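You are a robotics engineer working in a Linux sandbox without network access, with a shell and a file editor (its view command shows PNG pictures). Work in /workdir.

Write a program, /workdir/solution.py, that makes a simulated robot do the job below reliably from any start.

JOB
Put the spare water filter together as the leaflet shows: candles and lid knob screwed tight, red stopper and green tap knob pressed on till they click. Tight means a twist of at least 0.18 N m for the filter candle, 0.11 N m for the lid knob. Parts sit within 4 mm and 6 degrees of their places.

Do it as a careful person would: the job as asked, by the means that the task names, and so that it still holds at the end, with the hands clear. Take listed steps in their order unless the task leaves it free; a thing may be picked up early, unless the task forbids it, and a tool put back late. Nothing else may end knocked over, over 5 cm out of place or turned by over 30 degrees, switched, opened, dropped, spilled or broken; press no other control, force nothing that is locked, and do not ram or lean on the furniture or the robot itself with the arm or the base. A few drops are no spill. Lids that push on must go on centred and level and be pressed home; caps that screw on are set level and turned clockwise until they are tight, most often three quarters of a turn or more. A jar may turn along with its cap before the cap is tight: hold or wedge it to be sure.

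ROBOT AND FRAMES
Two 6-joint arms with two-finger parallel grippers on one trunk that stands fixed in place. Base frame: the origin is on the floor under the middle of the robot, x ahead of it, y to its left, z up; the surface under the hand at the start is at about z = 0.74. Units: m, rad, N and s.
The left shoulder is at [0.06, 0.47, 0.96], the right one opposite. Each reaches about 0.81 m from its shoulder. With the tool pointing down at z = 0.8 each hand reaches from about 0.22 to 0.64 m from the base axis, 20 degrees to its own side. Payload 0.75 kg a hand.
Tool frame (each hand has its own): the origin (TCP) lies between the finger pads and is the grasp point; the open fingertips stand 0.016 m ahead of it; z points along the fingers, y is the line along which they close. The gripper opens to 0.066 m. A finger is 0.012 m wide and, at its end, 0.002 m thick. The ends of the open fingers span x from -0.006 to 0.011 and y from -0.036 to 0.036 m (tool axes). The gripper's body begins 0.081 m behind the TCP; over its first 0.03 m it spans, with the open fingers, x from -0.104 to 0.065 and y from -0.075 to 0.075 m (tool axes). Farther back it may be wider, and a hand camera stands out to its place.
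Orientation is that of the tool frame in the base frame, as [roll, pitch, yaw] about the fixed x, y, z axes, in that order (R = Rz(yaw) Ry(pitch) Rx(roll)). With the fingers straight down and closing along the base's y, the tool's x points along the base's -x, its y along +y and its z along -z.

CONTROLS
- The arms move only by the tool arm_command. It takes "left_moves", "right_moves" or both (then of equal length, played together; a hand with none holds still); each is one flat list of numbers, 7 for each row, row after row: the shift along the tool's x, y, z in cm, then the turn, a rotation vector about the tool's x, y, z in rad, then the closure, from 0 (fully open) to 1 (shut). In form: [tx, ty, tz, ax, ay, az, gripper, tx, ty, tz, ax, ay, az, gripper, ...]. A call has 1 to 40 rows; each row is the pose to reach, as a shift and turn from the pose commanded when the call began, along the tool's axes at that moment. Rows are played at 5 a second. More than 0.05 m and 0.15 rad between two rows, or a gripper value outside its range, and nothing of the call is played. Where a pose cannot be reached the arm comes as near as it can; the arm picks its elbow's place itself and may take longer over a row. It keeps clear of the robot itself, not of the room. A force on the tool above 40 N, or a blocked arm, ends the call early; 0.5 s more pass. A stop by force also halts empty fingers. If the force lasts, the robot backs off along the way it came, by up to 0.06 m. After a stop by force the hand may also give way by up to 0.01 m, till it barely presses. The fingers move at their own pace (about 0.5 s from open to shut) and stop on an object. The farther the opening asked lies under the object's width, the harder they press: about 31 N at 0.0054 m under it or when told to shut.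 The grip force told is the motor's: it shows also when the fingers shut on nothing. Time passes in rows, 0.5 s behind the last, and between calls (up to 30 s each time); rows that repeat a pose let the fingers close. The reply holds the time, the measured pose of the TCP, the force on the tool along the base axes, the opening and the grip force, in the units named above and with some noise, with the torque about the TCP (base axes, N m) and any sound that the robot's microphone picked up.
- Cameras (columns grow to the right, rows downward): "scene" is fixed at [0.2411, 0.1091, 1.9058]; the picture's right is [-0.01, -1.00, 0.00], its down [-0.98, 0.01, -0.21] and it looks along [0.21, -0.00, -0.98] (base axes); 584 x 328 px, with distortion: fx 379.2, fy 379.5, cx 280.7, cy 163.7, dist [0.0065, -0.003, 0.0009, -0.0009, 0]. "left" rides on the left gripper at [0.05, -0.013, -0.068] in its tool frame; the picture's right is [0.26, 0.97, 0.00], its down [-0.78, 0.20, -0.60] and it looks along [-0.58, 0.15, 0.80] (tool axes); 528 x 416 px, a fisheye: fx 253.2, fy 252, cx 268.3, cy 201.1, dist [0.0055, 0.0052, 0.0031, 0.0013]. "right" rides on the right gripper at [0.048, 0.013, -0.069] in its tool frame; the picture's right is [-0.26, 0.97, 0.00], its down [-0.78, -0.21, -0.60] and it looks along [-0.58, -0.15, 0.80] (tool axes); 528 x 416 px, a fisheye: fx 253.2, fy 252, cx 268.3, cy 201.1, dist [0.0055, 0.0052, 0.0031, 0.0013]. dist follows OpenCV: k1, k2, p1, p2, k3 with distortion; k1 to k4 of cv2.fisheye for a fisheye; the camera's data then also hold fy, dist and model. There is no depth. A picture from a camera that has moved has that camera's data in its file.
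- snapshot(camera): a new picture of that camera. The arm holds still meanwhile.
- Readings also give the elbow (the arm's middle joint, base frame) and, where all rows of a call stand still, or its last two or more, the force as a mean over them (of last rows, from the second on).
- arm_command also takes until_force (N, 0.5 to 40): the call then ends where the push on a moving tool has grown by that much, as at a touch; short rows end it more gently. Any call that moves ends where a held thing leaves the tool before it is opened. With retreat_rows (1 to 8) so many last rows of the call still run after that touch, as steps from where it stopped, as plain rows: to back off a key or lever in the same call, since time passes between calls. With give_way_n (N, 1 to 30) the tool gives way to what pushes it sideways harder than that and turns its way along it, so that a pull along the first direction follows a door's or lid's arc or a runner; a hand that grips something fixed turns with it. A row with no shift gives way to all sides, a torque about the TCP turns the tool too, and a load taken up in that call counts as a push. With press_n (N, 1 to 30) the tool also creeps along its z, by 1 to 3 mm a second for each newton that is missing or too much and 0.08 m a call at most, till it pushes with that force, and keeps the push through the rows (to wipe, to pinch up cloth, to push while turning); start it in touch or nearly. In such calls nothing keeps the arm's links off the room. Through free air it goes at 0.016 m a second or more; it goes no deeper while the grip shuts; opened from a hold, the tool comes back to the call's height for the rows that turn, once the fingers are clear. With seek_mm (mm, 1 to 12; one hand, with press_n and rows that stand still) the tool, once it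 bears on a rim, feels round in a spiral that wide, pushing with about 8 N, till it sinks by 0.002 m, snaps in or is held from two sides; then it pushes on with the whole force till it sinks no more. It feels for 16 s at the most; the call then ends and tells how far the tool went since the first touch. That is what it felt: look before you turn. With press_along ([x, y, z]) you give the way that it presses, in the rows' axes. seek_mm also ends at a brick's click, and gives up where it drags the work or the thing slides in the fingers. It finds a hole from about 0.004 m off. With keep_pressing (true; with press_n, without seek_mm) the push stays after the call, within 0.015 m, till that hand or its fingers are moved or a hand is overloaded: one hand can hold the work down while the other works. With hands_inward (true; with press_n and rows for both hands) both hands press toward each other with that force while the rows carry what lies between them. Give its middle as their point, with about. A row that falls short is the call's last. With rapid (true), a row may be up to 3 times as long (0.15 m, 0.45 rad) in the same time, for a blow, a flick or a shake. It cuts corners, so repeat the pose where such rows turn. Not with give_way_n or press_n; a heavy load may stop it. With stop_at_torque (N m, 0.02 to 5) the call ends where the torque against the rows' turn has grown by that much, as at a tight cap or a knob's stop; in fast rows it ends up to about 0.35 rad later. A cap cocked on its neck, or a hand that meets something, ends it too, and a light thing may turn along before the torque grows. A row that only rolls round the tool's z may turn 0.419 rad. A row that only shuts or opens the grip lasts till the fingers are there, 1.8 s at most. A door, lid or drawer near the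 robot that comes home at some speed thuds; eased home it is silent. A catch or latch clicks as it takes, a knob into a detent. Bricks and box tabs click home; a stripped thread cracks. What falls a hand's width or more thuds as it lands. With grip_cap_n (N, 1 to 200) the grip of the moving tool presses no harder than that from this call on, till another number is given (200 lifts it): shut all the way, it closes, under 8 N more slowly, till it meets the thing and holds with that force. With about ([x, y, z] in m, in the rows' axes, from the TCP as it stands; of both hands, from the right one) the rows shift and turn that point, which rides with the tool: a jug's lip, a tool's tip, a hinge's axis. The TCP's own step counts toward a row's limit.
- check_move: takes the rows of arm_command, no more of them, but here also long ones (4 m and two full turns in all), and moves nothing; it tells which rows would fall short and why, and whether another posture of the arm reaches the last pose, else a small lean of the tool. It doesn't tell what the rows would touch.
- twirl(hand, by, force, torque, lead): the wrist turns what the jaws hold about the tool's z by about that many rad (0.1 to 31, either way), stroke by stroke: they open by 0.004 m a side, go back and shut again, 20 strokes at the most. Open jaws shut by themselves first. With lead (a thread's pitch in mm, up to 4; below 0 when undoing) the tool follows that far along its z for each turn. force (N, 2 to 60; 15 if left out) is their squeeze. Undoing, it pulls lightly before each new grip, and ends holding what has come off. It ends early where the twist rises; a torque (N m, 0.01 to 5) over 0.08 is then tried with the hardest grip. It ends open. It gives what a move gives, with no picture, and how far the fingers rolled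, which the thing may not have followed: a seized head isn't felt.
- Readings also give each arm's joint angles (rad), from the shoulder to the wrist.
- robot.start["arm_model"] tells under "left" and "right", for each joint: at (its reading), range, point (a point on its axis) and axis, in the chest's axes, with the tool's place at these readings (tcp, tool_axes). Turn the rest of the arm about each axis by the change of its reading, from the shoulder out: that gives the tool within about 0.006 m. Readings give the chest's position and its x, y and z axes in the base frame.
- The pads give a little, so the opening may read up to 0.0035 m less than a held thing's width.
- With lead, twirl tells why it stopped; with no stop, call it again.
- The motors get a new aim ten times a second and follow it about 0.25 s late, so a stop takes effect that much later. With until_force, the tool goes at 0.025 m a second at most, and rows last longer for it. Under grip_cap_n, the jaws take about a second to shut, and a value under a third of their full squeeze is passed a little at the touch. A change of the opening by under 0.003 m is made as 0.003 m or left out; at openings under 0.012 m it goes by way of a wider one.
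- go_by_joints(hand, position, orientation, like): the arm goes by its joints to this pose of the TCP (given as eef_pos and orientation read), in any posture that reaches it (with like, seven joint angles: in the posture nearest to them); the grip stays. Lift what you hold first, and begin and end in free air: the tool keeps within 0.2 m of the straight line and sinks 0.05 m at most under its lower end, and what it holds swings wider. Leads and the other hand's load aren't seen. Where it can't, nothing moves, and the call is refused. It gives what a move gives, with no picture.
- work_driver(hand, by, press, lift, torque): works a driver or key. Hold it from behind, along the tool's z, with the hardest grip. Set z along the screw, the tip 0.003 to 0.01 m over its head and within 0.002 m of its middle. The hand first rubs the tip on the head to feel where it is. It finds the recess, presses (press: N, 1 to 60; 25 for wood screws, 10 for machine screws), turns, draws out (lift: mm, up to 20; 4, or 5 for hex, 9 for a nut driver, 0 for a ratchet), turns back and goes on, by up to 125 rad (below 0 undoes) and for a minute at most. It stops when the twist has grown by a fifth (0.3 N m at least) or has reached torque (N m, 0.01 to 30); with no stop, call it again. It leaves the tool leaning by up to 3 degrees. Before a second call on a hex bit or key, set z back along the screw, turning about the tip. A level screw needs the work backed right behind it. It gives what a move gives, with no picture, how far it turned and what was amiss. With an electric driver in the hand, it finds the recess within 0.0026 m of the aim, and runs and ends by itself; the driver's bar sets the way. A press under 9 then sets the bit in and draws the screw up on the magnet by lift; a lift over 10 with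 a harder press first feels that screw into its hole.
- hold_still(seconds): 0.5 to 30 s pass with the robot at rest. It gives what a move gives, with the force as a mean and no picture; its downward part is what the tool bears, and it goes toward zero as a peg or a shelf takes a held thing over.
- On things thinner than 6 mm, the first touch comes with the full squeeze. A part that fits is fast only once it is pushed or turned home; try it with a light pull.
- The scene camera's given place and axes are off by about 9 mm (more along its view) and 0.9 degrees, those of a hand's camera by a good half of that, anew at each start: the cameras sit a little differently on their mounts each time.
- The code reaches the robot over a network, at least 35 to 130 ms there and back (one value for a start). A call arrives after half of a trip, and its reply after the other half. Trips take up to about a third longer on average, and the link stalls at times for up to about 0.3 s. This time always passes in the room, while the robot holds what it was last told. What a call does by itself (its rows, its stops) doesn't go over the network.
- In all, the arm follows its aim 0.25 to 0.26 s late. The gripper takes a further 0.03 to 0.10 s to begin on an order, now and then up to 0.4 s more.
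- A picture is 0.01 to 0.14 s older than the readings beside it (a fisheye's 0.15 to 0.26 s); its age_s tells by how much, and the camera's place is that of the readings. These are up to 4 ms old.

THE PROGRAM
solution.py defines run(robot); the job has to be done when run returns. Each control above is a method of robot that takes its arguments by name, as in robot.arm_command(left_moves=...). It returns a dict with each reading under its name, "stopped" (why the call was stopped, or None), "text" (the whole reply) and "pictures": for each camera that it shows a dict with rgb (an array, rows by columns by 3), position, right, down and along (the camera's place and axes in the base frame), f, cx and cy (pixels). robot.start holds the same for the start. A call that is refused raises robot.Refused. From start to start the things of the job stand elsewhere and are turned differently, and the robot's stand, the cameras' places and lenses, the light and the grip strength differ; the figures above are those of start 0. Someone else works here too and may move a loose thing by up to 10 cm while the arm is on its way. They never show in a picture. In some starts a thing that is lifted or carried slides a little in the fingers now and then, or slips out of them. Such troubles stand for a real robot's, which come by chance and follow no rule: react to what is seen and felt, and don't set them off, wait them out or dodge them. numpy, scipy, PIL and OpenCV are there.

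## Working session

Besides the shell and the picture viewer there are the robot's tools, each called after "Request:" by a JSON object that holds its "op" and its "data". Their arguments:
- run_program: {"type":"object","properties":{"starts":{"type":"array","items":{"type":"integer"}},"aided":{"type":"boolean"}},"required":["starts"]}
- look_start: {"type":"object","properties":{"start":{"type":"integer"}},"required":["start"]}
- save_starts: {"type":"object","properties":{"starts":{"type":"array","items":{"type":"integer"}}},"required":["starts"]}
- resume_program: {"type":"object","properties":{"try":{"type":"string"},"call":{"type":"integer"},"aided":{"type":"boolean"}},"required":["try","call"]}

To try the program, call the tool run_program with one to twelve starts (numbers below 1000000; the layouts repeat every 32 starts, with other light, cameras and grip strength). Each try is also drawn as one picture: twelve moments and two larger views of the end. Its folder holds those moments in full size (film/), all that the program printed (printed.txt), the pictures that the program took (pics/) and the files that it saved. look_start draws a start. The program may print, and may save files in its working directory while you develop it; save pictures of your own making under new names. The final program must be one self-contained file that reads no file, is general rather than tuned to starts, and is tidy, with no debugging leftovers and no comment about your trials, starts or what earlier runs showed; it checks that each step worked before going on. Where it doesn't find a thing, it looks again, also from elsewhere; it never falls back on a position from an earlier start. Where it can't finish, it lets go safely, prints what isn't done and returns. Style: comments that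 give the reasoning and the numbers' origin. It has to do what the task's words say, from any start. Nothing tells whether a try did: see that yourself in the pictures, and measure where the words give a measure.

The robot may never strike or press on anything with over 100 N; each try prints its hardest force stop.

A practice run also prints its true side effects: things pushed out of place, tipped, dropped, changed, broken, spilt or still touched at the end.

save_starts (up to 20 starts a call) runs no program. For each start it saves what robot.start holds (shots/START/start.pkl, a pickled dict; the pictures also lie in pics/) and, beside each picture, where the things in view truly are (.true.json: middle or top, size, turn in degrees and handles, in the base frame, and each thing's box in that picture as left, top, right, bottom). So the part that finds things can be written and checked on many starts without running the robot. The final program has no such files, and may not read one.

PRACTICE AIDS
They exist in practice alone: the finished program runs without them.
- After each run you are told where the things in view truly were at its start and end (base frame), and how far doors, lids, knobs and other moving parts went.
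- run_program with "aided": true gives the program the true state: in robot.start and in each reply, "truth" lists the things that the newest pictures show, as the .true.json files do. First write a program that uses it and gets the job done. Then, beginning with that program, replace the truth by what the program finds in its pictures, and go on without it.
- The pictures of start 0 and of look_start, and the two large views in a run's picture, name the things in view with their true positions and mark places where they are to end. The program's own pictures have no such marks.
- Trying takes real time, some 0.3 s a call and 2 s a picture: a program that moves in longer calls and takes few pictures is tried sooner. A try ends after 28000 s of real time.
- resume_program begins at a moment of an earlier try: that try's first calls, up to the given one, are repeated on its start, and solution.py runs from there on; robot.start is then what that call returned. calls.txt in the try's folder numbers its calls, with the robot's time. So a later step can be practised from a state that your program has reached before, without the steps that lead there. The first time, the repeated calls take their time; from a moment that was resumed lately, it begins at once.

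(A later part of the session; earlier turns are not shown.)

```bash
cd /workdir && cat src/a_geometry.py src/b_arm.py
```

```text
import re

import cv2
import numpy as np
from scipy.optimize import linear_sum_assignment
from scipy.spatial import ConvexHull
from scipy.spatial.transform import Rotation

MM = 0.001
DEG = np.pi / 180
UP = np.array([0.0, 0.0, 1.0])


class Mishap(Exception):
    """Something went otherwise than planned; the step is begun anew."""


class Trouble(Exception):
    """A step that cannot be done; the message says why."""


# ----------------------------------------------------------------------------
# Rigid motions. Poses are 4x4 matrices; leading axes hold batches of them.
# ----------------------------------------------------------------------------

def shift(x=0.0, y=0.0, z=0.0):
    place = np.stack(np.broadcast_arrays(x, y, z), -1)
    T = np.tile(np.eye(4), place.shape[:-1] + (1, 1))
    T[..., :3, 3] = place
    return T


def spin(axis, angle):
    """A turn about the axis 'x', 'y' or 'z'."""
    angle = np.asarray(angle, float)
    i, j = {"x": (1, 2), "y": (2, 0), "z": (0, 1)}[axis]
    T = np.tile(np.eye(4), angle.shape + (1, 1))
    T[..., i, i] = T[..., j, j] = np.cos(angle)
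    T[..., j, i] = np.sin(angle)
    T[..., i, j] = -np.sin(angle)
    return T


def pose(place, axes):
    T = np.eye(4)
    T[:3, :3], T[:3, 3] = axes, place
    return T


def inv(T):
    U = np.array(T, float)
    U[..., :3, :3] = np.swapaxes(T[..., :3, :3], -1, -2)
    U[..., :3, 3] = -np.einsum("...ji,...j->...i", T[..., :3, :3], T[..., :3, 3])
    return U


def apply(T, points):
    points = np.asarray(points, float)
    if points.ndim == 1:
        return T[..., :3, :3] @ points + T[..., :3, 3]
    return points @ np.swapaxes(T[..., :3, :3], -1, -2) + T[..., None, :3, 3]


def twist(x):
    """The pose for six numbers: a shift, then a rotation vector."""
    return pose(x[:3], cv2.Rodrigues(np.array(x[3:6], float))[0])


def untwist(T):
    return np.r_[T[:3, 3], Rotation.from_matrix(T[:3, :3]).as_rotvec()]


def norm(v):
    return np.linalg.norm(v, axis=-1)


def unit(v):
    return v / (norm(v)[..., None] + 1e-12)


def wrap(angle):
    return (angle + np.pi) % (2 * np.pi) - np.pi


def angle_between(a, b):
    return np.arctan2(norm(np.cross(a, b)), np.sum(a * b, -1))


def turn_onto(a, b):
    """The smallest turn that takes direction a to direction b."""
    return twist(np.r_[0, 0, 0, unit(np.cross(a, b)) * angle_between(a, b)])


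def millimetres(*rows):
    return np.array(rows, float) * MM


# ----------------------------------------------------------------------------
# The arms
# ----------------------------------------------------------------------------

# Link lengths, and the angle by which the upper arm's dog-leg sets the elbow off, as in robot.start["arm_model"].
UPPER_ARM, FOREARM, HAND, DOG_LEG = 0.3059, 0.3, 0.1997, 0.1974
SHOULDER = {"left": np.array([0.06, 0.47, 0.96]), "right": np.array([0.06, -0.47, 0.96])}
# Waist, shoulder, elbow, forearm roll, wrist pitch, wrist roll. These ranges lie inside the robot's own: they keep the
# elbow and the wrist from straightening (singular), and the hand from folding onto the forearm.
JOINT_LOW = np.array([-1.2, -1.5, 0.40, -2.2, 0.25, -2.9])
JOINT_HIGH = np.array([2.0, 1.21, 2.75, 2.2, 1.95, 2.9])
FULL_OPENING = 0.066
# The hand cameras' places in the tool frame as the robot gives them (shift, rotation vector).
GIVEN_MOUNT = {"left": twist([0.0479, -0.0127, -0.07, -0.5434, -0.4185, 1.2642]),
               "right": twist([0.0479, 0.0127, -0.07, -0.4477, -0.5825, 1.7592])}
# Half the play that friction leaves each joint when its aim is ramped to and fro (rad), without the shoulder's load.
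DEAD_BAND = np.array([2.5, -1.5, 4.0, 2.3, 3.5, 2.0]) * 1e-3
# The joints' springs (N m a rad), from the force readings as single aims are moved with the hand blocked.
STIFFNESS = np.array([70, 300, 230, 25, 72, 7])


class Link:
    """The robot and its newest readings."""

    def __init__(self, robot):
        self.robot = robot
        self.reply = robot.start
        self.sounds = []

    def call(self, control, **arguments):
        try:
            reply = getattr(self.robot, control)(**arguments)
        except self.robot.Refused as refusal:
            raise Mishap(f"{control} was refused: {refusal}") from refusal
        if "left_eef_pos" in reply:
            self.reply = reply
        self.sounds += re.findall(r"heard: (.*)", reply["text"])
        return reply


class Arm:
    """One arm, addressed in true poses.

    The joints read off by constant angles and the shoulder stands a little off its place, so the true pose of the
    tool is base * (ideal arm at reading + offsets). Both, and the camera's mount, are found by adjust().

    Rows are relative to a commanded pose that is never told. `aim` stands for it: the posture in which the joints would
    come to rest without friction or touch. It is put right after every free move, which also takes up the arm's sag.
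    """

    def __init__(self, link, side):
        self.link, self.side = link, side
        self.sign = 1 if side == "right" else -1
        self.shoulder = SHOULDER[side]
        self.offsets, self.base, self.mount = np.zeros(6), np.eye(4), GIVEN_MOUNT[side]
        self.cast = np.zeros(3)
        self.aim = self.q
        self.closure = 0.0
        self.held, self.grip_width = None, 0.0

    # Kinematics

    def chain(self, q):
        """The frames after each joint of the ideal arm; the last is the tool's."""
        q = np.asarray(q, float)
        waist = shift(*self.shoulder) @ spin("z", self.sign * q[..., 0])
        upper = waist @ spin("y", q[..., 1] + DOG_LEG)
        elbow = upper @ shift(z=UPPER_ARM) @ spin("y", q[..., 2] - DOG_LEG)
        roll = elbow @ shift(z=FOREARM) @ spin("z", self.sign * q[..., 3])
        wrist = roll @ spin("y", q[..., 4])
        return waist, upper, elbow, roll, wrist, wrist @ spin("z", self.sign * q[..., 5]) @ shift(z=HAND)

    def ideal_ik(self, T):
        """Joint angles of the ideal arm with the elbow up; NaN beyond its reach."""
        wrist = T[..., :3, 3] - HAND * T[..., :3, 2] - self.shoulder
        d = norm(wrist)
        waist = np.arctan2(wrist[..., 1], wrist[..., 0])
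        line = np.arctan2(norm(wrist[..., :2]), wrist[..., 2])
        with np.errstate(invalid="ignore"):
            upper = line - np.arccos((UPPER_ARM**2 + d * d - FOREARM**2) / (2 * UPPER_ARM * d))
            fore = line + np.arccos((FOREARM**2 + d * d - UPPER_ARM**2) / (2 * FOREARM * d))
        M = spin("y", -fore) @ spin("z", -waist) @ T
        return np.stack([self.sign * waist, upper - DOG_LEG, fore - upper + DOG_LEG,
                         self.sign * np.arctan2(M[..., 1, 2], M[..., 0, 2]),
                         np.arctan2(norm(M[..., :2, 2]), M[..., 2, 2]),
                         self.sign * np.arctan2(M[..., 2, 1], -M[..., 2, 0])], -1)

    def fk(self, q):
        return self.base @ self.chain(q + self.offsets)[-1]

    def ik(self, T):
        return self.ideal_ik(inv(self.base) @ T) - self.offsets

    def strain(self, q):
        """How awkward a posture is: 0 well inside the joints' ranges, infinite outside them."""
        room = np.minimum(q - JOINT_LOW, JOINT_HIGH - q)
        cost = (np.clip(1 - room / [0.2, 0.2, 0.3, 0.9, 0.4, 0.4], 0, 1) ** 2).sum(-1)
        return np.where((room >= 0).all(-1), cost, np.inf)

    # Readings

    def reading(self, name):
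        return self.link.reply[f"{self.side}_{name}"]

    @property
    def q(self):
        """The joint readings, taken from the pose reading, which is the less noisy of the two."""
        axes = Rotation.from_euler("xyz", self.reading("orientation")).as_matrix()
        q = self.ideal_ik(pose(self.reading("eef_pos"), axes))
        coarse = np.delete(np.array(self.reading("joint angles"), float), 2)
        return q if abs(q - coarse).max() < 0.03 else coarse

    @property
    def tool(self):
        return self.fk(self.q)

    @property
    def width(self):
        return self.reading("grip_width")

    @property
    def emptied(self):
        """Whether the fingers have closed in since they took hold."""
        return self.width < max(self.grip_width - 2.5 * MM, self.grip_width / 2)

    @property
    def load(self):
        """The upward force on the tool."""
        return self.reading("wrist_force")[2]

    @property
    def twist(self):
        """The torque with which the tool turns something clockwise about its z."""
        return -self.chain(self.q)[-1][:3, 2] @ self.reading("torque")

    # Motion

    def rows(self, aims, closures):
        """Rows for arm_command that lead through these joint aims."""
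        steps = inv(self.chain(self.aim)[-1]) @ self.chain(aims)[-1]
        turns = Rotation.from_matrix(steps[:, :3, :3]).as_rotvec()
        return np.c_[steps[:, :3, 3] * 100, turns, np.broadcast_to(closures, len(aims))].ravel().tolist()

    def play(self, aims, closures=None, free=True, **options):
        """One arm_command; `free` says that the hand bears on nothing. Returns why it was stopped, or None."""
        closures = np.atleast_1d(self.closure if closures is None else closures)
        before = self.q
        reply = self.link.call("arm_command", **{f"{self.side}_moves": self.rows(aims, closures)}, **options)
        self.closure = float(closures[-1])
        if reply["stopped"]:
            self.aim = self.q  # the robot has put the commanded pose about where the tool is
        else:
            self.aim = self.reckon_aim(before, aims) if free else aims[-1]
        return reply["stopped"]

    def nudge(self, aim, rows=3):
        """A small step in or near touch. The row is repeated, so that the force is read as a mean."""
        return self.play(np.array([aim] * rows), free=False)

    def relax(self):
        """Take the load off the joints' springs, so that nothing jumps when the fingers open."""
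        self.follow([self.q], 0.02, free=False)

    def band(self):
        """Friction lets each joint rest this far (rad) to either side of its aim; the shoulder's grows with its load."""
        reach = norm((self.chain(self.q)[3][:3, 3] - self.shoulder)[:2])
        return DEAD_BAND + [0, 0.028 * reach, 0, 0, 0, 0]

    def reckon_aim(self, rest, aims):
        """The aim after a free move from the posture `rest`: a joint that has just been driven along trails it by the
        whole of its band, any other lies within its band."""
        band, heading = self.band(), np.zeros(6)
        for aim in aims:
            pulled = np.clip(rest, aim - band, aim + band)
            heading = np.where(pulled != rest, np.sign(pulled - rest), heading)
            rest = pulled
        driven = (heading != 0) & (abs(aims[-1] - rest) > 0.9 * band)
        return self.q + np.where(driven, heading * band, np.clip(aims[-1] - self.q, -band, band))

    def follow(self, path, speed=0.04, **options):
        """Play a line through joint aims, easing in and out; speed is in m a row."""
        path = np.vstack([self.aim, path])
        fine = np.vstack([np.linspace(a, b, 24, endpoint=False) for a, b in zip(path, path[1:])] + [path[-1]])
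        T = self.chain(fine)[-1]
        cosine = (np.einsum("nij,nij->n", T[1:, :3, :3], T[:-1, :3, :3]) - 1) / 2
        effort = np.maximum(norm(np.diff(T[:, :3, 3], axis=0)) / speed,
                            np.arccos(np.clip(cosine, -1, 1)) / min(0.12, 5 * speed))
        length = np.r_[0, np.cumsum(effort + 1e-9)]
        pace = np.ones(int(np.ceil(length[-1])))
        if len(pace) > 2:
            pace = np.r_[0.3, 0.7, pace[2:], 0.7, 0.3]
        marks = np.cumsum(pace) / pace.sum() * length[-1]
        aims = np.stack([np.interp(marks, length, column) for column in fine.T], 1)
        # 20 rows of 0.12 rad keep a call's rotation vectors clear of their wrap at pi.
        for start in range(0, len(aims), 20):
            stopped = self.play(aims[start:start + 20], **options)
            if stopped:
                return stopped
        return None

    def glide(self, T, speed=0.02, **options):
        """Move the tool along a straight line to T, each joint aimed ahead by its friction."""
        start = self.tool
        step = untwist(inv(start) @ T)
        count = int(norm(step[:3]) / 0.015 + norm(step[3:]) / 0.1) + 1
        line = self.ik(np.array([start @ twist(step * (k + 1) / count) for k in range(count)]))
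        if not np.isfinite(line).all():
            raise Mishap(f"a straight move leaves the {self.side} arm's reach")
        line[:, 5] = np.unwrap(np.r_[self.q[5], line[:, 5]])[1:]
        return self.follow(self.lead(line), speed, **options)

    def lead(self, line):
        """Aims that make the joints follow this line; one that has next to no way to go is left alone."""
        heading = np.sign(np.diff(np.vstack([self.q, line]), axis=0))
        matters = abs(line - self.q) > 2e-3
        return np.where(matters, line + heading * self.band(), self.aim)

    def settle(self, T, tolerance=1.2 * MM):
        """Glide to T until the readings agree; a turn counts by what it does 0.1 m from the TCP."""
        for _ in range(4):
            miss = untwist(inv(T) @ self.tool)
            if max(norm(miss[:3]), 0.1 * norm(miss[3:])) < tolerance or self.glide(T):
                return

    def slopes(self, point):
        """How a point that rides with the tool moves with each joint."""
        q = self.q
        return (apply(self.fk(q + 1e-4 * np.eye(6)), point) - apply(self.fk(q), point)).T / 1e-4

    def wrist_aim(self, point, move):
        """Aims that shift a riding point sideways by `move` with the wrist alone, whose steps are the finest."""
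        slope = self.slopes(point)[:2, 3:]
        step = np.linalg.solve(slope.T @ slope + np.diag([1e-3, 1e-3, 0.1]), slope.T @ move[:2])
        step = np.r_[0, 0, 0, np.clip(step, -0.02, 0.02)]
        return np.where(abs(step) > 1e-3, self.q + step + np.sign(step) * self.band(), self.aim)

    def trim(self, point, goal, tolerance=0.4 * MM):
        """Bring a riding point over goal."""
        for _ in range(5):
            miss = goal - apply(self.tool, point)
            if norm(miss[:2]) < tolerance or self.play(self.wrist_aim(point, miss)[None]):
                return

    def sink(self, point, goal, step):
        """Lower a riding point by a small step. Only the shoulder goes down and the wrist keeps the point over goal,
        so that the other joints' jerks stay out of it and a blocked step does not push sideways."""
        slope = self.slopes(point)[:, 1]
        turn = -step / slope[2]
        aim = self.wrist_aim(point, goal - apply(self.tool, point) - slope * turn)
        aim[1] = max(aim[1], self.q[1] + self.band()[1]) + turn
        return self.nudge(aim)

    def spring(self, force):
        """How far the aims must lie beyond the joints for the tool to press straight down with that force."""
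        return -force * self.slopes(np.zeros(3))[2] / STIFFNESS

    def grip(self, opening):
        closure = float(np.clip(1 - opening / FULL_OPENING, 0, 1))
        if closure != self.closure:
            self.play(np.array([self.aim] * 2), closure, free=False)
```

```bash
cd /workdir && cat src/c_parts.py
```

```text
# ----------------------------------------------------------------------------
# Shapes. Lengths are given in mm, measured from the parts' outlines in hand-camera pictures.
# ----------------------------------------------------------------------------

TABLE = 0.74


def circle(count):
    angles = np.linspace(0, 2 * np.pi, int(count), endpoint=False)
    return np.c_[np.cos(angles), np.sin(angles), 0 * angles]


class Solid:
    """A solid of revolution about the z axis of `at`; its (radius, height) profile runs with the material on the left."""

    CELL, BORDER = 0.5 * MM, 50 * MM

    def __init__(self, profile, colour=None, at=np.eye(4)):
        self.profile, self.colour, self.at, self.back = millimetres(*profile), colour, at, inv(at)
        self.edges = np.diff(self.profile, axis=0)
        self.normals = unit(self.edges[:, ::-1] * [1, -1])
        self.field = None

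    def distance(self, points):
        """Signed distance from the surface, looked up in a table; it levels off at BORDER."""
        if self.field is None:
            corners = (self.profile + self.BORDER) / self.CELL
            whole = np.vstack([corners, (corners * [-1, 1] + [2 * self.BORDER / self.CELL, 0])])
            inside = np.zeros(np.ceil(corners.max(0) + self.BORDER / self.CELL).astype(int)[::-1], np.uint8)
            cv2.fillPoly(inside, list(np.round(whole).astype(np.int32).reshape(2, -1, 2)), 1)
            self.field = self.CELL * (cv2.distanceTransform(1 - inside, cv2.DIST_L2, 5)
                                      - cv2.distanceTransform(inside, cv2.DIST_L2, 5))
        p = apply(self.back, points)
        cells = [np.clip((v + self.BORDER) / self.CELL + 0.5, 0, n - 1).astype(int)
                 for v, n in zip((p[:, 2], np.hypot(p[:, 0], p[:, 1])), self.field.shape)]
        return self.field[cells[0], cells[1]]

    def hides(self, points, eye):
        """Which points this solid hides from the eye: the rays are cut with each cone and disc of its surface."""
        p = apply(self.back, points)
        ray = apply(self.back, eye) - p
        length = norm(ray)[:, None]
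        (px, py, pz), (dx, dy, dz) = p.T[:, :, None], (ray / length).T[:, :, None]
        (r0, z0), (dr, rise) = self.profile[:-1].T, self.edges.T
        with np.errstate(all="ignore"):
            t = (z0 - pz) / dz
            along = (np.hypot(px + t * dx, py + t * dy) - r0) / dr
            hit = (rise == 0) & (t > MM) & (t < length) & (along > 0) & (along < 1)
            slope = dr / rise
            r = r0 + slope * (pz - z0)
            a, b = dx * dx + dy * dy - (slope * dz) ** 2, px * dx + py * dy - r * slope * dz
            root = np.sqrt(b * b - a * (px * px + py * py - r * r))
            for t in ((-b - root) / a, (-b + root) / a):
                along = (pz + t * dz - z0) / rise
                hit |= (t > MM) & (t < length) & (along > 0) & (along < 1)
        return hit.any(1)

    def skin(self, gap=4 * MM):
        rings = [start + edge * f for start, edge in zip(self.profile, self.edges)
                 for f in np.arange(0, 1, min(1, 3 * gap / norm(edge)))]
        return apply(self.at, np.vstack([circle(1 + 2 * np.pi * r / gap) * r + UP * z for r, z in rings]))

    def outline(self, eye, gap):
        """Points where the surface turns away from the eye, and the directions that lead out of the silhouette."""
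        eye = apply(self.back, eye)
        points, outward = [], []
        for i, (r, z) in enumerate(self.profile[:-1]):
            before, after = self.normals[i - 1], self.normals[i]
            if r > 0 and before[0] * after[1] - before[1] * after[0] > 0:
                e = circle(np.clip(2 * np.pi * r / gap, 16, 120))
                p = e * r + UP * z
                n0, n1 = e * before[0] + UP * before[1], e * after[0] + UP * after[1]
                turns = (n0 * (eye - p)).sum(1) * (n1 * (eye - p)).sum(1) < 0
                points.append(p[turns])
                outward.append(across(e[:, [1, 0, 2]] * [-1, 1, 0], eye - p, n0 + n1)[turns])
            cosine = (r - after[1] * (eye[2] - z) / max(after[0], 1e-9)) / (norm(eye[:2]) + 1e-9)
            if after[0] > 0.1 and abs(cosine) < 1:
                count = max(1, int(norm(self.edges[i]) / gap))
                line = self.profile[i] + (np.arange(count)[:, None] + 0.5) / count * self.edges[i]
                for angle in np.arctan2(eye[1], eye[0]) + np.arccos(cosine) * np.array([1, -1]):
                    e = np.array([np.cos(angle), np.sin(angle), 0])
                    points.append(line[:, :1] * e + line[:, 1:] * UP)
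                    outward.append(np.tile(e * after[0] + UP * after[1], (count, 1)))
        points, outward = apply(self.at, np.vstack(points)), np.vstack(outward) @ self.at[:3, :3].T
        return points, outward


class Ring:
    """A circle on a surface where a colour ends. `facing` is the surface's normal and `outward` leads out of the colour,
    both as (radial, axial)."""

    def __init__(self, radius, height, facing, outward, colour, at=np.eye(4)):
        self.radius, self.height, self.colour, self.at = radius * MM, height * MM, colour, at
        self.facing, self.outward = facing, outward

    def outline(self, eye, gap):
        e = circle(np.clip(2 * np.pi * self.radius / gap, 16, 120))
        p = e * self.radius + UP * self.height
        sight = unit(apply(inv(self.at), eye) - p)
        seen = ((e * self.facing[0] + UP * self.facing[1]) * sight).sum(1) > 0.25
        outward = across(e[:, [1, 0, 2]] * [-1, 1, 0], sight, e * self.outward[0] + UP * self.outward[1])
        return apply(self.at, p[seen]), outward[seen] @ self.at[:3, :3].T


def across(tangent, sight, side):
    """The direction across an edge as the eye sees it, toward the given side."""
    n = unit(np.cross(tangent, sight))
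    return n * np.sign((n * side).sum(1))[:, None]


class Block:
    """A box between two corners."""

    def __init__(self, low, high, colour=None, at=np.eye(4)):
        (self.low, self.high), self.colour, self.at, self.back = millimetres(low, high), colour, at, inv(at)

    def distance(self, points):
        p = apply(self.back, points)
        out = np.maximum(self.low - p, p - self.high)
        return norm(np.maximum(out, 0)) + np.minimum(out.max(1), 0)

    def hides(self, points, eye):
        p = apply(self.back, points)
        with np.errstate(all="ignore"):
            t = (np.array([self.low, self.high])[:, None] - p) / (apply(self.back, eye) - p)
        return np.maximum(t.min(0).max(1), 0.01) < np.minimum(t.max(0).min(1), 1)

    def skin(self, gap=8 * MM):
        axes = [np.linspace(a, b, int((b - a) / gap) + 2) for a, b in zip(self.low, self.high)]
        p = np.stack(np.meshgrid(*axes), -1).reshape(-1, 3)
        return apply(self.at, p[((p == self.low) | (p == self.high)).sum(1) >= 2])

    def outline(self, eye, gap):
        """The border of the -y face: that of a thin sheet seen from its front."""
        (x0, y, z0), (x1, _, z1) = self.low, self.high
        corners = apply(self.at, [(x0, y, z0), (x1, y, z0), (x1, y, z1), (x0, y, z1)])
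        sides = np.repeat(np.roll(corners, -1, 0) - corners, 20, 0)
        points = np.repeat(corners, 20, 0) + sides * np.tile(np.linspace(0.05, 0.95, 20), 4)[:, None]
        return points, across(sides, eye - points, points - corners.mean(0))


def cylinder(radius, low, high, colour=None, at=np.eye(4)):
    return Solid([(0, low), (radius, low), (radius, high), (0, high)], colour, at)


class Kind:
    """A sort of thing.

    solids: the room that it takes up
    marks: what it is seen by, if not by its solids; `aloft` replaces them when it is in the hand or on its side
    keys: marks that show how a round thing is turned
    rest, tipped: how it stands or lies on the table, and how after falling over
    stud, bore: the length of the stud, or the radius of the hole, at its foot
    floor: the height at which it would catch a small thing that is dropped on it
    """

    def __init__(self, name, solids, marks=None, aloft=None, keys=(), rest=np.eye(4), tipped=None, stud=0, bore=0, floor=0):
        self.name, self.solids, self.marks, self.aloft, self.keys = name, solids, marks or solids, aloft, list(keys)
        self.rests = [rest] if tipped is None else [rest, tipped]
        self.stud, self.bore, self.floor = millimetres(stud, bore, floor)
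        self.skin = np.vstack([solid.skin() for solid in solids])
        low, high = self.skin.min(0), self.skin.max(0)
        self.middle, self.radius, self.height = (low + high) / 2, high[0], high[2]
        self.reach = norm(self.skin - self.middle).max()
        self.big = self.reach > 0.07


class Thing:
    """A thing of the job. T is its pose in the base frame, or in the tool frame while an arm holds it. It moves with
    its carrier, the thing on which it sits. There it may be fitted (as the leaflet wants it), and fast (screwed or
    snapped on) too. If it is astray, it has to be looked for."""

    def __init__(self, kind, T):
        self.kind, self.marks = kind, kind.marks
        self.carrier, self.offset = None, T
        self.arm = self.hold = self.bound_for = None
        self.fitted = self.fast = self.pivots = self.astray = False
        self.rested, self.turned = [], 0.0

    @property
    def T(self):
        return self.offset if self.carrier is None else self.carrier.T @ self.offset

    @T.setter
    def T(self, T):
        self.offset = T if self.carrier is None else inv(self.carrier.T) @ T

    def put(self, T, carrier=None, arm=None):
        self.carrier, self.arm = carrier, arm
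        self.T = T

    @property
    def name(self):
        return self.kind.name

    @property
    def middle(self):
        return apply(self.T, self.kind.middle)

    @property
    def lies(self):
        return self.T[2, 2] < 0.9

    @property
    def shown(self):
        return self.kind.aloft if self.kind.aloft and (self.arm or self.lies) else self.marks

    @property
    def root(self):
        return self if self.carrier is None else self.carrier.root

    def distance(self, points):
        p = apply(inv(self.T), points)
        return np.min([solid.distance(p) for solid in self.kind.solids], 0)


def lying(height, droop=0.0):
    """On its side, the axis along x; `height` is that of the thing's origin, `droop` the tilt of its top."""
    return shift(z=height * MM) @ spin("y", np.pi / 2 + droop)


# Each thing's origin is on its axis at its lowest point as built in; z is up. The crock's tap points along -y, and
# the leaflet has the chamber's candle sockets on the tap's side and the stopper's hole opposite.
PEG = shift(0, -0.1205, 0.056)
STOPPER_HOLE = shift(0, 0.036)
SOCKETS = [shift(x, -0.012) for x in (-0.030, 0.030)]
HOLDER_HOLES = [shift(x, 0, 0.016) for x in (-0.062, 0.0023, 0.0623)]
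SIDEWAYS, UPWARD = (1, 0), (0, 1)

TAP = [cylinder(8, 78, 112, "white", shift(z=0.040) @ spin("x", np.pi / 2)),
       Solid([(0, -40), (5, -40), (10, -24), (10, -2), (4, -2), (4, 7), (0, 7)], "white", PEG)]
CROCK_SHELL = Solid([(0, 0), (74, 0), (78, 5), (78, 120), (72, 120), (72, 22), (5, 22), (5, 35), (0, 35)])
CROCK = Kind("crock", [CROCK_SHELL] + TAP, [Solid([(0, 2), (74.4, 2), (77.8, 5.3), (78, 119.5), (0, 119.5)], "cream")],
             keys=TAP, floor=22)
CHAMBER = Kind("upper chamber",
               [Solid([(0, 0), (62, 0), (62, 10), (75, 11), (76, 95), (72, 95), (72, 14), (59, 13), (59, 4), (0, 4)])],
               [Solid([(0, 0), (62, 0), (62, 10), (75, 11.7), (76, 95), (0, 95)], "sky")],
               keys=[Ring(9.5, 6.5, UPWARD, SIDEWAYS, "brass", socket) for socket in SOCKETS], tipped=lying(75.5), floor=4)
LID_BODY = Solid([(0, 0), (68, 0), (68, 8), (77, 8), (77, 10.3), (11.2, 18), (11.2, 34), (0, 34)], "sky")
LID = Kind("lid", [LID_BODY, cylinder(3, 34, 44)], [LID_BODY], floor=14)
COLLAR = Kind("collar", [Solid([(66.2, 0), (71, 0), (71, 8), (80.8, 8), (80.5, 19.7), (66.2, 19.7), (66.2, 0)], "blue")])
CARTRIDGE = Kind("cartridge", [Solid([(0, 0), (21.8, 0), (21.8, 74), (20, 76), (0, 76)], "white")],
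                 tipped=lying(21.8), bore=5.5)
SEAL = Kind("seal", [Solid([(9.7, 0), (18.2, 0), (18.2, 10), (9.7, 10), (9.7, 0)], "black")])
TAP_KNOB = Kind("tap knob", [Solid([(0, 0), (11.8, 0), (11.3, 19), (0, 19)], "green")], tipped=lying(11.7), bore=4)
# The lid knob's side mirrors the table and merges with its own shadow there, so it is found by its top.
LID_KNOB_BODY = Solid([(0, 0), (15.7, 0), (15.7, 19.5), (10, 21.3), (0, 22)], "gloss")
LID_KNOB = Kind("lid knob", [LID_KNOB_BODY], [Ring(15.7, 19.5, UPWARD, SIDEWAYS, "grey")], aloft=[LID_KNOB_BODY],
                tipped=lying(15.7))
STOPPER = Kind("stopper", [Solid([(0, 0), (4.5, 0), (4.5, 6), (11, 6), (11, 10), (7, 10), (7, 41), (0, 41)], "red")],
               rest=lying(12.2, 7.4 * DEG), stud=6)
CANDLE_FOOT = [(0, 0), (4, 0), (4, 8), (18, 8), (18, 18)]
CANDLE_STONE = [(17.3, 18), (17.3, 72), (16.4, 76), (14.3, 79.2), (11, 81.4), (7, 82), (0, 82)]
CANDLE = Kind("candle", [Solid(CANDLE_FOOT + CANDLE_STONE)],
              [Solid([(0, 18)] + CANDLE_STONE, "stone"), Solid(CANDLE_FOOT + [(0, 18)], "blue")],
              rest=lying(18.5, 1.5 * DEG), stud=8.5)
HOLDER = Kind("holder", [Block((-90, -28, 0), (90, 28, 16))],
              [Ring(5.5, 0, UPWARD, SIDEWAYS, "hole", hole) for hole in HOLDER_HOLES], floor=16)
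LEAFLET_SHEET = Block((-210, 0, 0), (210, 4, 297), "white", shift(y=-0.0965) @ spin("x", -27 * DEG))
LEAFLET = Kind("leaflet", [LEAFLET_SHEET, Block((-210, -20, 0), (210, 96, 140))], [LEAFLET_SHEET])

# A finger's cross-sections in the tool frame: z, then x from and to, then y from and to beyond half the opening.
FINGER = millimetres((15.1, -0.8, 9.4, -0.1, 0), (5.2, -4.7, 12, 1.1, 3.5), (-14.9, -10.7, 15.5, 2.4, 13.4),
                     (-38.6, -19.1, 20.6, 4.7, 22.5), (-46.8, -21.9, 28.1, 5.4, 23.7), (-53.4, -24.3, 28.7, 6.1, 24.3),
                     (-63, -20, 22, 7, 26), (-81, -20, 20, 7, 27))


def finger_corners(opening, steps):
    """The four long edges of both fingers, as an array of finger, section, corner, xyz."""
    marks = np.arange(0, len(FINGER) - 1 + 1e-9, 1 / steps)
    z, x0, x1, y0, y1 = (np.interp(marks, np.arange(len(FINGER)), column) for column in FINGER.T)
    return np.array([np.stack([np.c_[x, side * (y + opening / 2), z]
                               for x, y in ((x0, y0), (x1, y0), (x1, y1), (x0, y1))], 1) for side in (1, -1)])
```

```bash
cd /workdir && sed -n 1,260p src/d_vision.py
```

```text
# ----------------------------------------------------------------------------
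# Seeing. A thing is found by its colour, then its model's outline is fitted to the edges in the pictures.
# ----------------------------------------------------------------------------

def over(value, level, width):
    return np.clip(0.5 + 0.5 * (value - level) / width, 0, 1)


def every(*tests):
    return np.minimum.reduce(tests)


# Colours in u = log(red/green), v = log(blue/green) and l = mean log brightness, which shading leaves much alone.
# Each camera's cast is taken out by bringing the table's wood to WOOD.
WOOD = np.array([0.17, -0.31, 4.62])
COLOURS = {
    "sky": lambda u, v, l: every(over(v, 0.0, 0.06), over(-u, 0.08, 0.05), over(-v, -0.45, 0.08), over(l, 3.9, 0.2)),
    "blue": lambda u, v, l: every(over(v, 0.25, 0.2), over(v - u, 0.6, 0.2)),
    "wood": lambda u, v, l: every(over(u - v, 0.36, 0.06), over(-u, -0.32, 0.05), over(l, 3.6, 0.2)),
    "cream": lambda u, v, l: every(over(v - u, -0.34, 0.07), over(u - v, 0.06, 0.07), over(l, 3.7, 0.2)),
    "white": lambda u, v, l: every(over(v - u, -0.25, 0.1), over(l, 4.1, 0.2), over(u, -0.12, 0.05)),
    "stone": lambda u, v, l: every(over(v - u, -0.25, 0.1), over(l, 3.7, 0.2), over(u, -0.16, 0.05)),
    "black": lambda u, v, l: every(over(-l, -4.15, 0.2), over(v, -0.26, 0.08), over(-v, -0.3, 0.08), over(-u, -0.4, 0.1)),
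    "grey": lambda u, v, l: every(over(u, -0.13, 0.05), COLOURS["finger"](u, v, l - 0.1)),
    "gloss": lambda u, v, l: np.maximum(every(over(-l, -3.95, 0.2), over(-v, -0.3, 0.08), over(-u, -0.4, 0.1), over(u, -0.25, 0.06)),
                                        COLOURS["grey"](u, v, l)),
    "hole": lambda u, v, l: every(over(-l, -4.2, 0.3), over(-v, -0.1, 0.1)),
    "finger": lambda u, v, l: every(over(-l, -4.6, 0.2), over(v, -0.16, 0.08), over(u, -0.2, 0.06), over(-v, -0.25, 0.08)),
    "red": lambda u, v, l: over(u + v / 2, 0.38, 0.15),
    "brass": lambda u, v, l: over(-v, 0.3, 0.15),
    "green": lambda u, v, l: every(over(-u, 0.15, 0.2), over(-v, 0.2, 0.1)),
}


def sample(image, pixels):
    """An image's values at these pixels. Images are kept as bytes or words to save memory, and read as 0 to 1."""
    flat = np.ascontiguousarray(pixels.reshape(-1, pixels.shape[-2], 2), np.float32)
    values = cv2.remap(image, flat, None, cv2.INTER_LINEAR, borderMode=cv2.BORDER_REPLICATE)
    return values.reshape(pixels.shape[:-1] + image.shape[2:]) / np.float32(np.iinfo(image.dtype).max)


def log_colour(rgb):
    """The logarithm of colours from 0 to 1, in grey levels; the 6 levels added keep the grain in the dark down."""
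    return np.log(255 * rgb + 6)


class View:
    """A hand camera's picture, with the posture in which it was taken."""

    def __init__(self, arm, picture):
        self.arm, self.lens, self.opening = arm, picture, arm.width
        u, _, vt = np.linalg.svd(np.stack([picture["right"], picture["down"], picture["along"]], 1))
        self.q = arm.ideal_ik(pose(picture["position"], u @ vt) @ inv(GIVEN_MOUNT[arm.side]))
        self.rgb = cv2.GaussianBlur(picture["rgb"] * np.uint16(257), (0, 0), 0.7)
        u, v, l = self.tones(np.zeros(3))
        wood = (u - v > 0.35) & (l > 3.8) & (u > 0.05) & (u < 0.35)
        if wood.sum() > 15000:
            arm.cast = np.array([np.median(channel[wood]) for channel in (u, v, l)]) - WOOD
        self.cast = arm.cast
        self.likeness = {}
        self.nudge = np.eye(4)
        self.mask_fingers()

    @property
    def camera(self):
        return self.nudge @ self.arm.fk(self.q) @ self.arm.mount

    def seen_from(self, thing):
        """A thing's pose in the camera's frame."""
        return inv(self.arm.mount if thing.arm is self.arm else self.camera) @ thing.T

    def tones(self, cast):
        red, green, blue = cv2.split(log_colour(self.rgb / np.float32(65535)))
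        return [tone - np.float32(c) for tone, c in zip((red - green, blue - green, (red + green + blue) / 3), cast)]

    def like(self, colour):
        if colour not in self.likeness:
            self.likeness[colour] = (255 * COLOURS[colour](*self.tones(self.cast))).astype(np.uint8)
        return self.likeness[colour]

    def project(self, points):
        """Camera frame to pixels, by OpenCV's fisheye model."""
        lens, k = self.lens, self.lens["dist"]
        r = np.hypot(points[..., 0], points[..., 1]) + 1e-12
        t = np.minimum(np.arctan2(r, points[..., 2]), 1.5)
        s = t * t
        scale = t * (1 + s * (k[0] + s * (k[1] + s * (k[2] + s * k[3])))) / r
        return np.stack([lens["f"] * scale * points[..., 0] + lens["cx"],
                         lens["fy"] * scale * points[..., 1] + lens["cy"]], -1)

    def mask_fingers(self):
        """Masks: `fingers`, `lit` for the inside of the lens's circle, and `usable` for what is lit and clear of the fingers."""
        mask = np.zeros(self.rgb.shape[:2], np.uint8)
        corners = finger_corners(self.opening, 2)
        rings = np.stack([corners, (corners + np.roll(corners, -1, 2)) / 2], 3).reshape(2, -1, 8, 3)
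        for finger in np.round(16 * self.project(apply(inv(self.arm.mount), rings))).astype(np.int32):
            for a, b in zip(finger, finger[1:]):
                for k in range(8):
                    cv2.fillConvexPoly(mask, cv2.convexHull(np.array([a[k], a[k - 1], b[k], b[k - 1]])), 255, 8, 4)
        self.lit = cv2.circle(0 * mask, (round(self.lens["cx"]), round(self.lens["cy"])), 267, 255, -1)
        self.lit[:4] = self.lit[-4:] = self.lit[:, :4] = self.lit[:, -4:] = 0
        self.fingers = mask
        self.usable = self.lit & ~cv2.dilate(mask, np.ones((7, 7), np.uint8))

    def open_ground(self, world):
        """`usable` without what the tall things cover."""
        mask = self.usable.copy()
        for thing in world:
            if thing.kind in (CROCK, CHAMBER) and thing.arm is None:
                points = apply(self.seen_from(thing), thing.kind.solids[0].skin(15 * MM))
                if points[:, 2].min() > 0:
                    cv2.fillConvexPoly(mask, cv2.convexHull(self.project(points).astype(np.int32)), 0)
        return mask

    def outline(self, thing, others):
        """The visible stretches of a thing's marks, and of the parts that are fast on it: (colour, points, outward
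        directions) in the camera's frame."""
        T = self.seen_from(thing)
        middle = apply(T, thing.kind.middle)
        size = np.arcsin(min(1, thing.kind.reach / norm(middle)))
        if angle_between(middle, UP) > 1.05 + size:
            return []
        covers = [(inv(T), thing.kind)]
        for other in others:
            if other is not thing and other.arm in (None, self.arm):
                U = self.seen_from(other)
                there = apply(U, other.kind.middle)
                if (norm(there) - other.kind.reach < norm(middle) + thing.kind.reach
                        and angle_between(there, middle) < size + np.arcsin(min(1, other.kind.reach / norm(there)))):
                    covers.append((inv(U), other.kind))
        stretches = [stretch for part in others if part.fast and part.carrier is thing for stretch in self.outline(part, others)]
        for mark in thing.shown:
            points, outward = mark.outline(inv(T)[:3, 3], max(1.5 * MM, 0.018 * norm(middle)))
            points, outward = apply(T, points), outward @ T[:3, :3].T
            clear = points + 0.8 * MM * (outward - unit(points))
            seen = np.ones(len(points), bool)
            for back, kind in covers:
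                for solid in kind.solids:
                    seen[seen] = ~solid.hides(apply(back, clear[seen]), back[:3, 3])
            if seen.sum() > 2:
                stretches.append((mark.colour, points[seen], outward[seen]))
        return stretches

    def finger_outline(self):
        """The same for the fingers' own edges, which show where the camera sits on the hand."""
        corners = apply(inv(self.arm.mount), finger_corners(self.opening, 4)[:, :21])
        points = ((corners[:, 1:] + corners[:, :-1]) / 2).reshape(-1, 3)
        normal = unit(np.cross(np.diff(corners, axis=1).reshape(-1, 3), points))
        ahead, behind = (sample(self.fingers, self.project(points + s * normal * norm(points)[:, None]))
                         for s in (0.01, -0.01))
        rim = abs(ahead - behind) > 0.9
        return [("finger", points[rim], (normal * np.sign(behind - ahead)[:, None])[rim])]

    def edges(self, colour, points, outward, reach):
        """Search across the outline, `reach` pixels either way, for where the colour ends.

        Returns how far out (pixels) the edge lies, how a point's shift changes that, and which points are in sight and
        which of those have an edge."""
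        pixels = self.project(points)
        slopes = np.stack([(self.project(points + 1e-6 * e) - pixels) / 1e-6 for e in np.eye(3)], 2)
        along = np.einsum("nij,nj->ni", slopes, np.cross(unit(points), outward))
        normal = unit(along[:, ::-1] * [1, -1])
        normal *= np.sign(np.einsum("ni,nij,nj->n", normal, slopes, outward))[:, None]
        steps = np.arange(-reach - 4, reach + 4.01, 0.5)
        line = pixels[:, None] + steps[:, None] * normal[:, None]
        total = np.cumsum(np.c_[np.zeros(len(line)), sample(self.like(colour), line)], 1)
        j = np.arange(8, len(steps) - 8)
        drop = (total[:, j] - total[:, j - 6] - total[:, j + 7] + total[:, j + 1]) / 6
        if reach < 6:
            # Stains, shade and odd backgrounds defeat the colour test, so close by any sharp change counts for half.
            log = log_colour(sample(self.rgb, line))
            drop = np.maximum(drop, 0) + 0.5 * np.minimum(norm(log[:, j - 3] - log[:, j + 3]) / 0.5, 1)
        best = np.argmax(drop * (1 - 0.3 * (steps[j] / reach) ** 2), 1)
        rows = np.arange(len(line))
        # The colour test says which edge it is; the steepest change of the raw colour says where exactly.
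        profile = sample(self.rgb, line[rows[:, None], j[best][:, None] + np.arange(-8, 9)])
        shade = np.einsum("nkc,nc->nk", profile, profile[:, 2:5].mean(1) - profile[:, 12:15].mean(1))
        slope = np.maximum(shade[:, 2:-4] - shade[:, 4:-2], 0)
        slope = np.maximum(slope - 0.5 * slope.max(1, keepdims=True), 0)
        offset = steps[j[best]] + 0.5 * (slope @ np.arange(-5, 6)) / (slope.sum(1) + 1e-11)
        usable = self.lit if colour == "finger" else self.usable
        in_sight = sample(usable, pixels) > 0.99
        found = in_sight & (drop[rows, best] > 0.4) & (sample(usable, pixels + offset[:, None] * normal) > 0.99)
        return offset, np.einsum("ni,nij->nj", normal, slopes), in_sight, found

    def equations(self, stretches, reach):
        """Weighted normal equations for a small motion (in the camera's frame) that takes an outline to its edges."""
        H, g, counts = np.zeros((6, 6)), np.zeros(6), np.zeros(2)
        for colour, points, outward in stretches:
            offset, slope, in_sight, found = self.edges(colour, points, outward, reach)
            J = np.c_[slope, np.cross(points, slope)]
            # Neighbouring edge points err alike (facets, shading), so each counts as good to 1.2 pixels only.
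            scale = max(0.8, reach / 4)
            weight = found / (1 + (offset / scale) ** 2) / (1.5 * scale) ** 2
            H += J.T @ (J * weight[:, None])
            g += J.T @ (weight * offset)
            counts += in_sight.sum(), (found & (abs(offset) < 2)).sum()
        return H, g, counts


def carry(T):
    """The 6x6 matrix that takes a small motion from the frame T into the frame in which T is given."""
    R, p = T[:3, :3], T[:3, 3]
    return np.block([[R, np.cross(p, R.T).T], [np.zeros((3, 3)), R]])


# How far things may lie from where they are expected (standard deviations of shift and turn).
ON_TABLE = np.array([0.03, 0.03, 0.3 * MM, 0.002, 0.002, 0.5])
# How far an arm's joint offsets, base and camera mount lie from the ideal (the task's figures for readings and
# cameras), and how far a single posture lies from what these explain.
ARM_SPREAD = np.r_[0.015, 0.015, 0.015, 0.05, 0.05, 0.05, millimetres(9, 3, 3), [0.005] * 3, millimetres(3, 3, 5.5),
                   [0.006] * 3]
POSTURE_SPREAD = np.r_[[0.3 * MM] * 3, [0.0012] * 3]


def adjust(views, spreads, world, reaches, arms=()):
    """Least squares for the poses of the things in `spreads`, and for the calibration of `arms`, over all views.

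    `spreads` maps each thing to its freedom: along and about the axes of the base frame (of the tool, if it is held),
    at its middle. Returns for each thing how many outline points are in sight and how many of them lie on an edge."""
    things = list(spreads)
    prior = np.concatenate([spreads[t] for t in things] + [POSTURE_SPREAD] * len(views) + [ARM_SPREAD] * len(arms))
    slot = {item: slice(6 * k, 6 * k + 6) for k, item in enumerate(things + list(views))}
    slot.update({arm: slice(6 * len(slot) + 18 * k, 6 * len(slot) + 18 * k + 18) for k, arm in enumerate(arms)})
    x = np.zeros(len(prior))
    for arm in arms:
        x[slot[arm]] = np.r_[arm.offsets, untwist(shift(*-arm.shoulder) @ arm.base @ shift(*arm.shoulder)),
                             untwist(inv(GIVEN_MOUNT[arm.side]) @ arm.mount)]
    first = {thing: (thing.T, shift(*thing.middle)) for thing in things}
    for view in views:
        view.nudge = np.eye(4)
    for reach in reaches:
        H, g = np.diag(prior ** -2.0), -x / prior**2
        counts = {thing: np.zeros(2) for thing in things}
        for view in views:
            arm, camera = view.arm, view.camera
            # How the parameters move what the camera sees: by its mount (all), and by the arm (what isn't in the hand).
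            by_mount, by_arm = np.zeros((2, 6, len(x)))
            by_arm[:, slot[view]] = -carry(inv(camera) @ shift(*camera[:3, 3]))
            if arm in arms:
                joints = zip(arm.chain(view.q + arm.offsets), (5, 4, 4, 5, 4, 5), (arm.sign, 1, 1, arm.sign, 1, arm.sign))
                turns = np.array([sign * carry(inv(camera) @ arm.base @ T)[:, axis] for T, axis, sign in joints]).T
                by_arm[:, slot[arm]][:, :12] = -np.c_[turns, carry(inv(camera) @ shift(*arm.shoulder))]
                by_mount[:, slot[arm]][:, 12:] = -np.eye(6)
                h, b, _ = view.equations(view.finger_outline(), reach)
                share = 2 / len(views)  # the fingers look the same in every view
                H += share * by_mount.T @ h @ by_mount
                g += share * by_mount.T @ b
            for thing in things:
                h, b, count = view.equations(view.outline(thing, world), reach)
                if count[0]:
                    A = by_mount + (by_arm if thing.arm is None else 0)
                    A[:, slot[thing]] = carry(inv(camera if thing.arm is None else arm.mount) @ shift(*thing.middle))
                    H += A.T @ h @ A
                    g += A.T @ b
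                    counts[thing] += count
        x += np.linalg.solve(H, g)
        for thing, (T, centre) in first.items():
```

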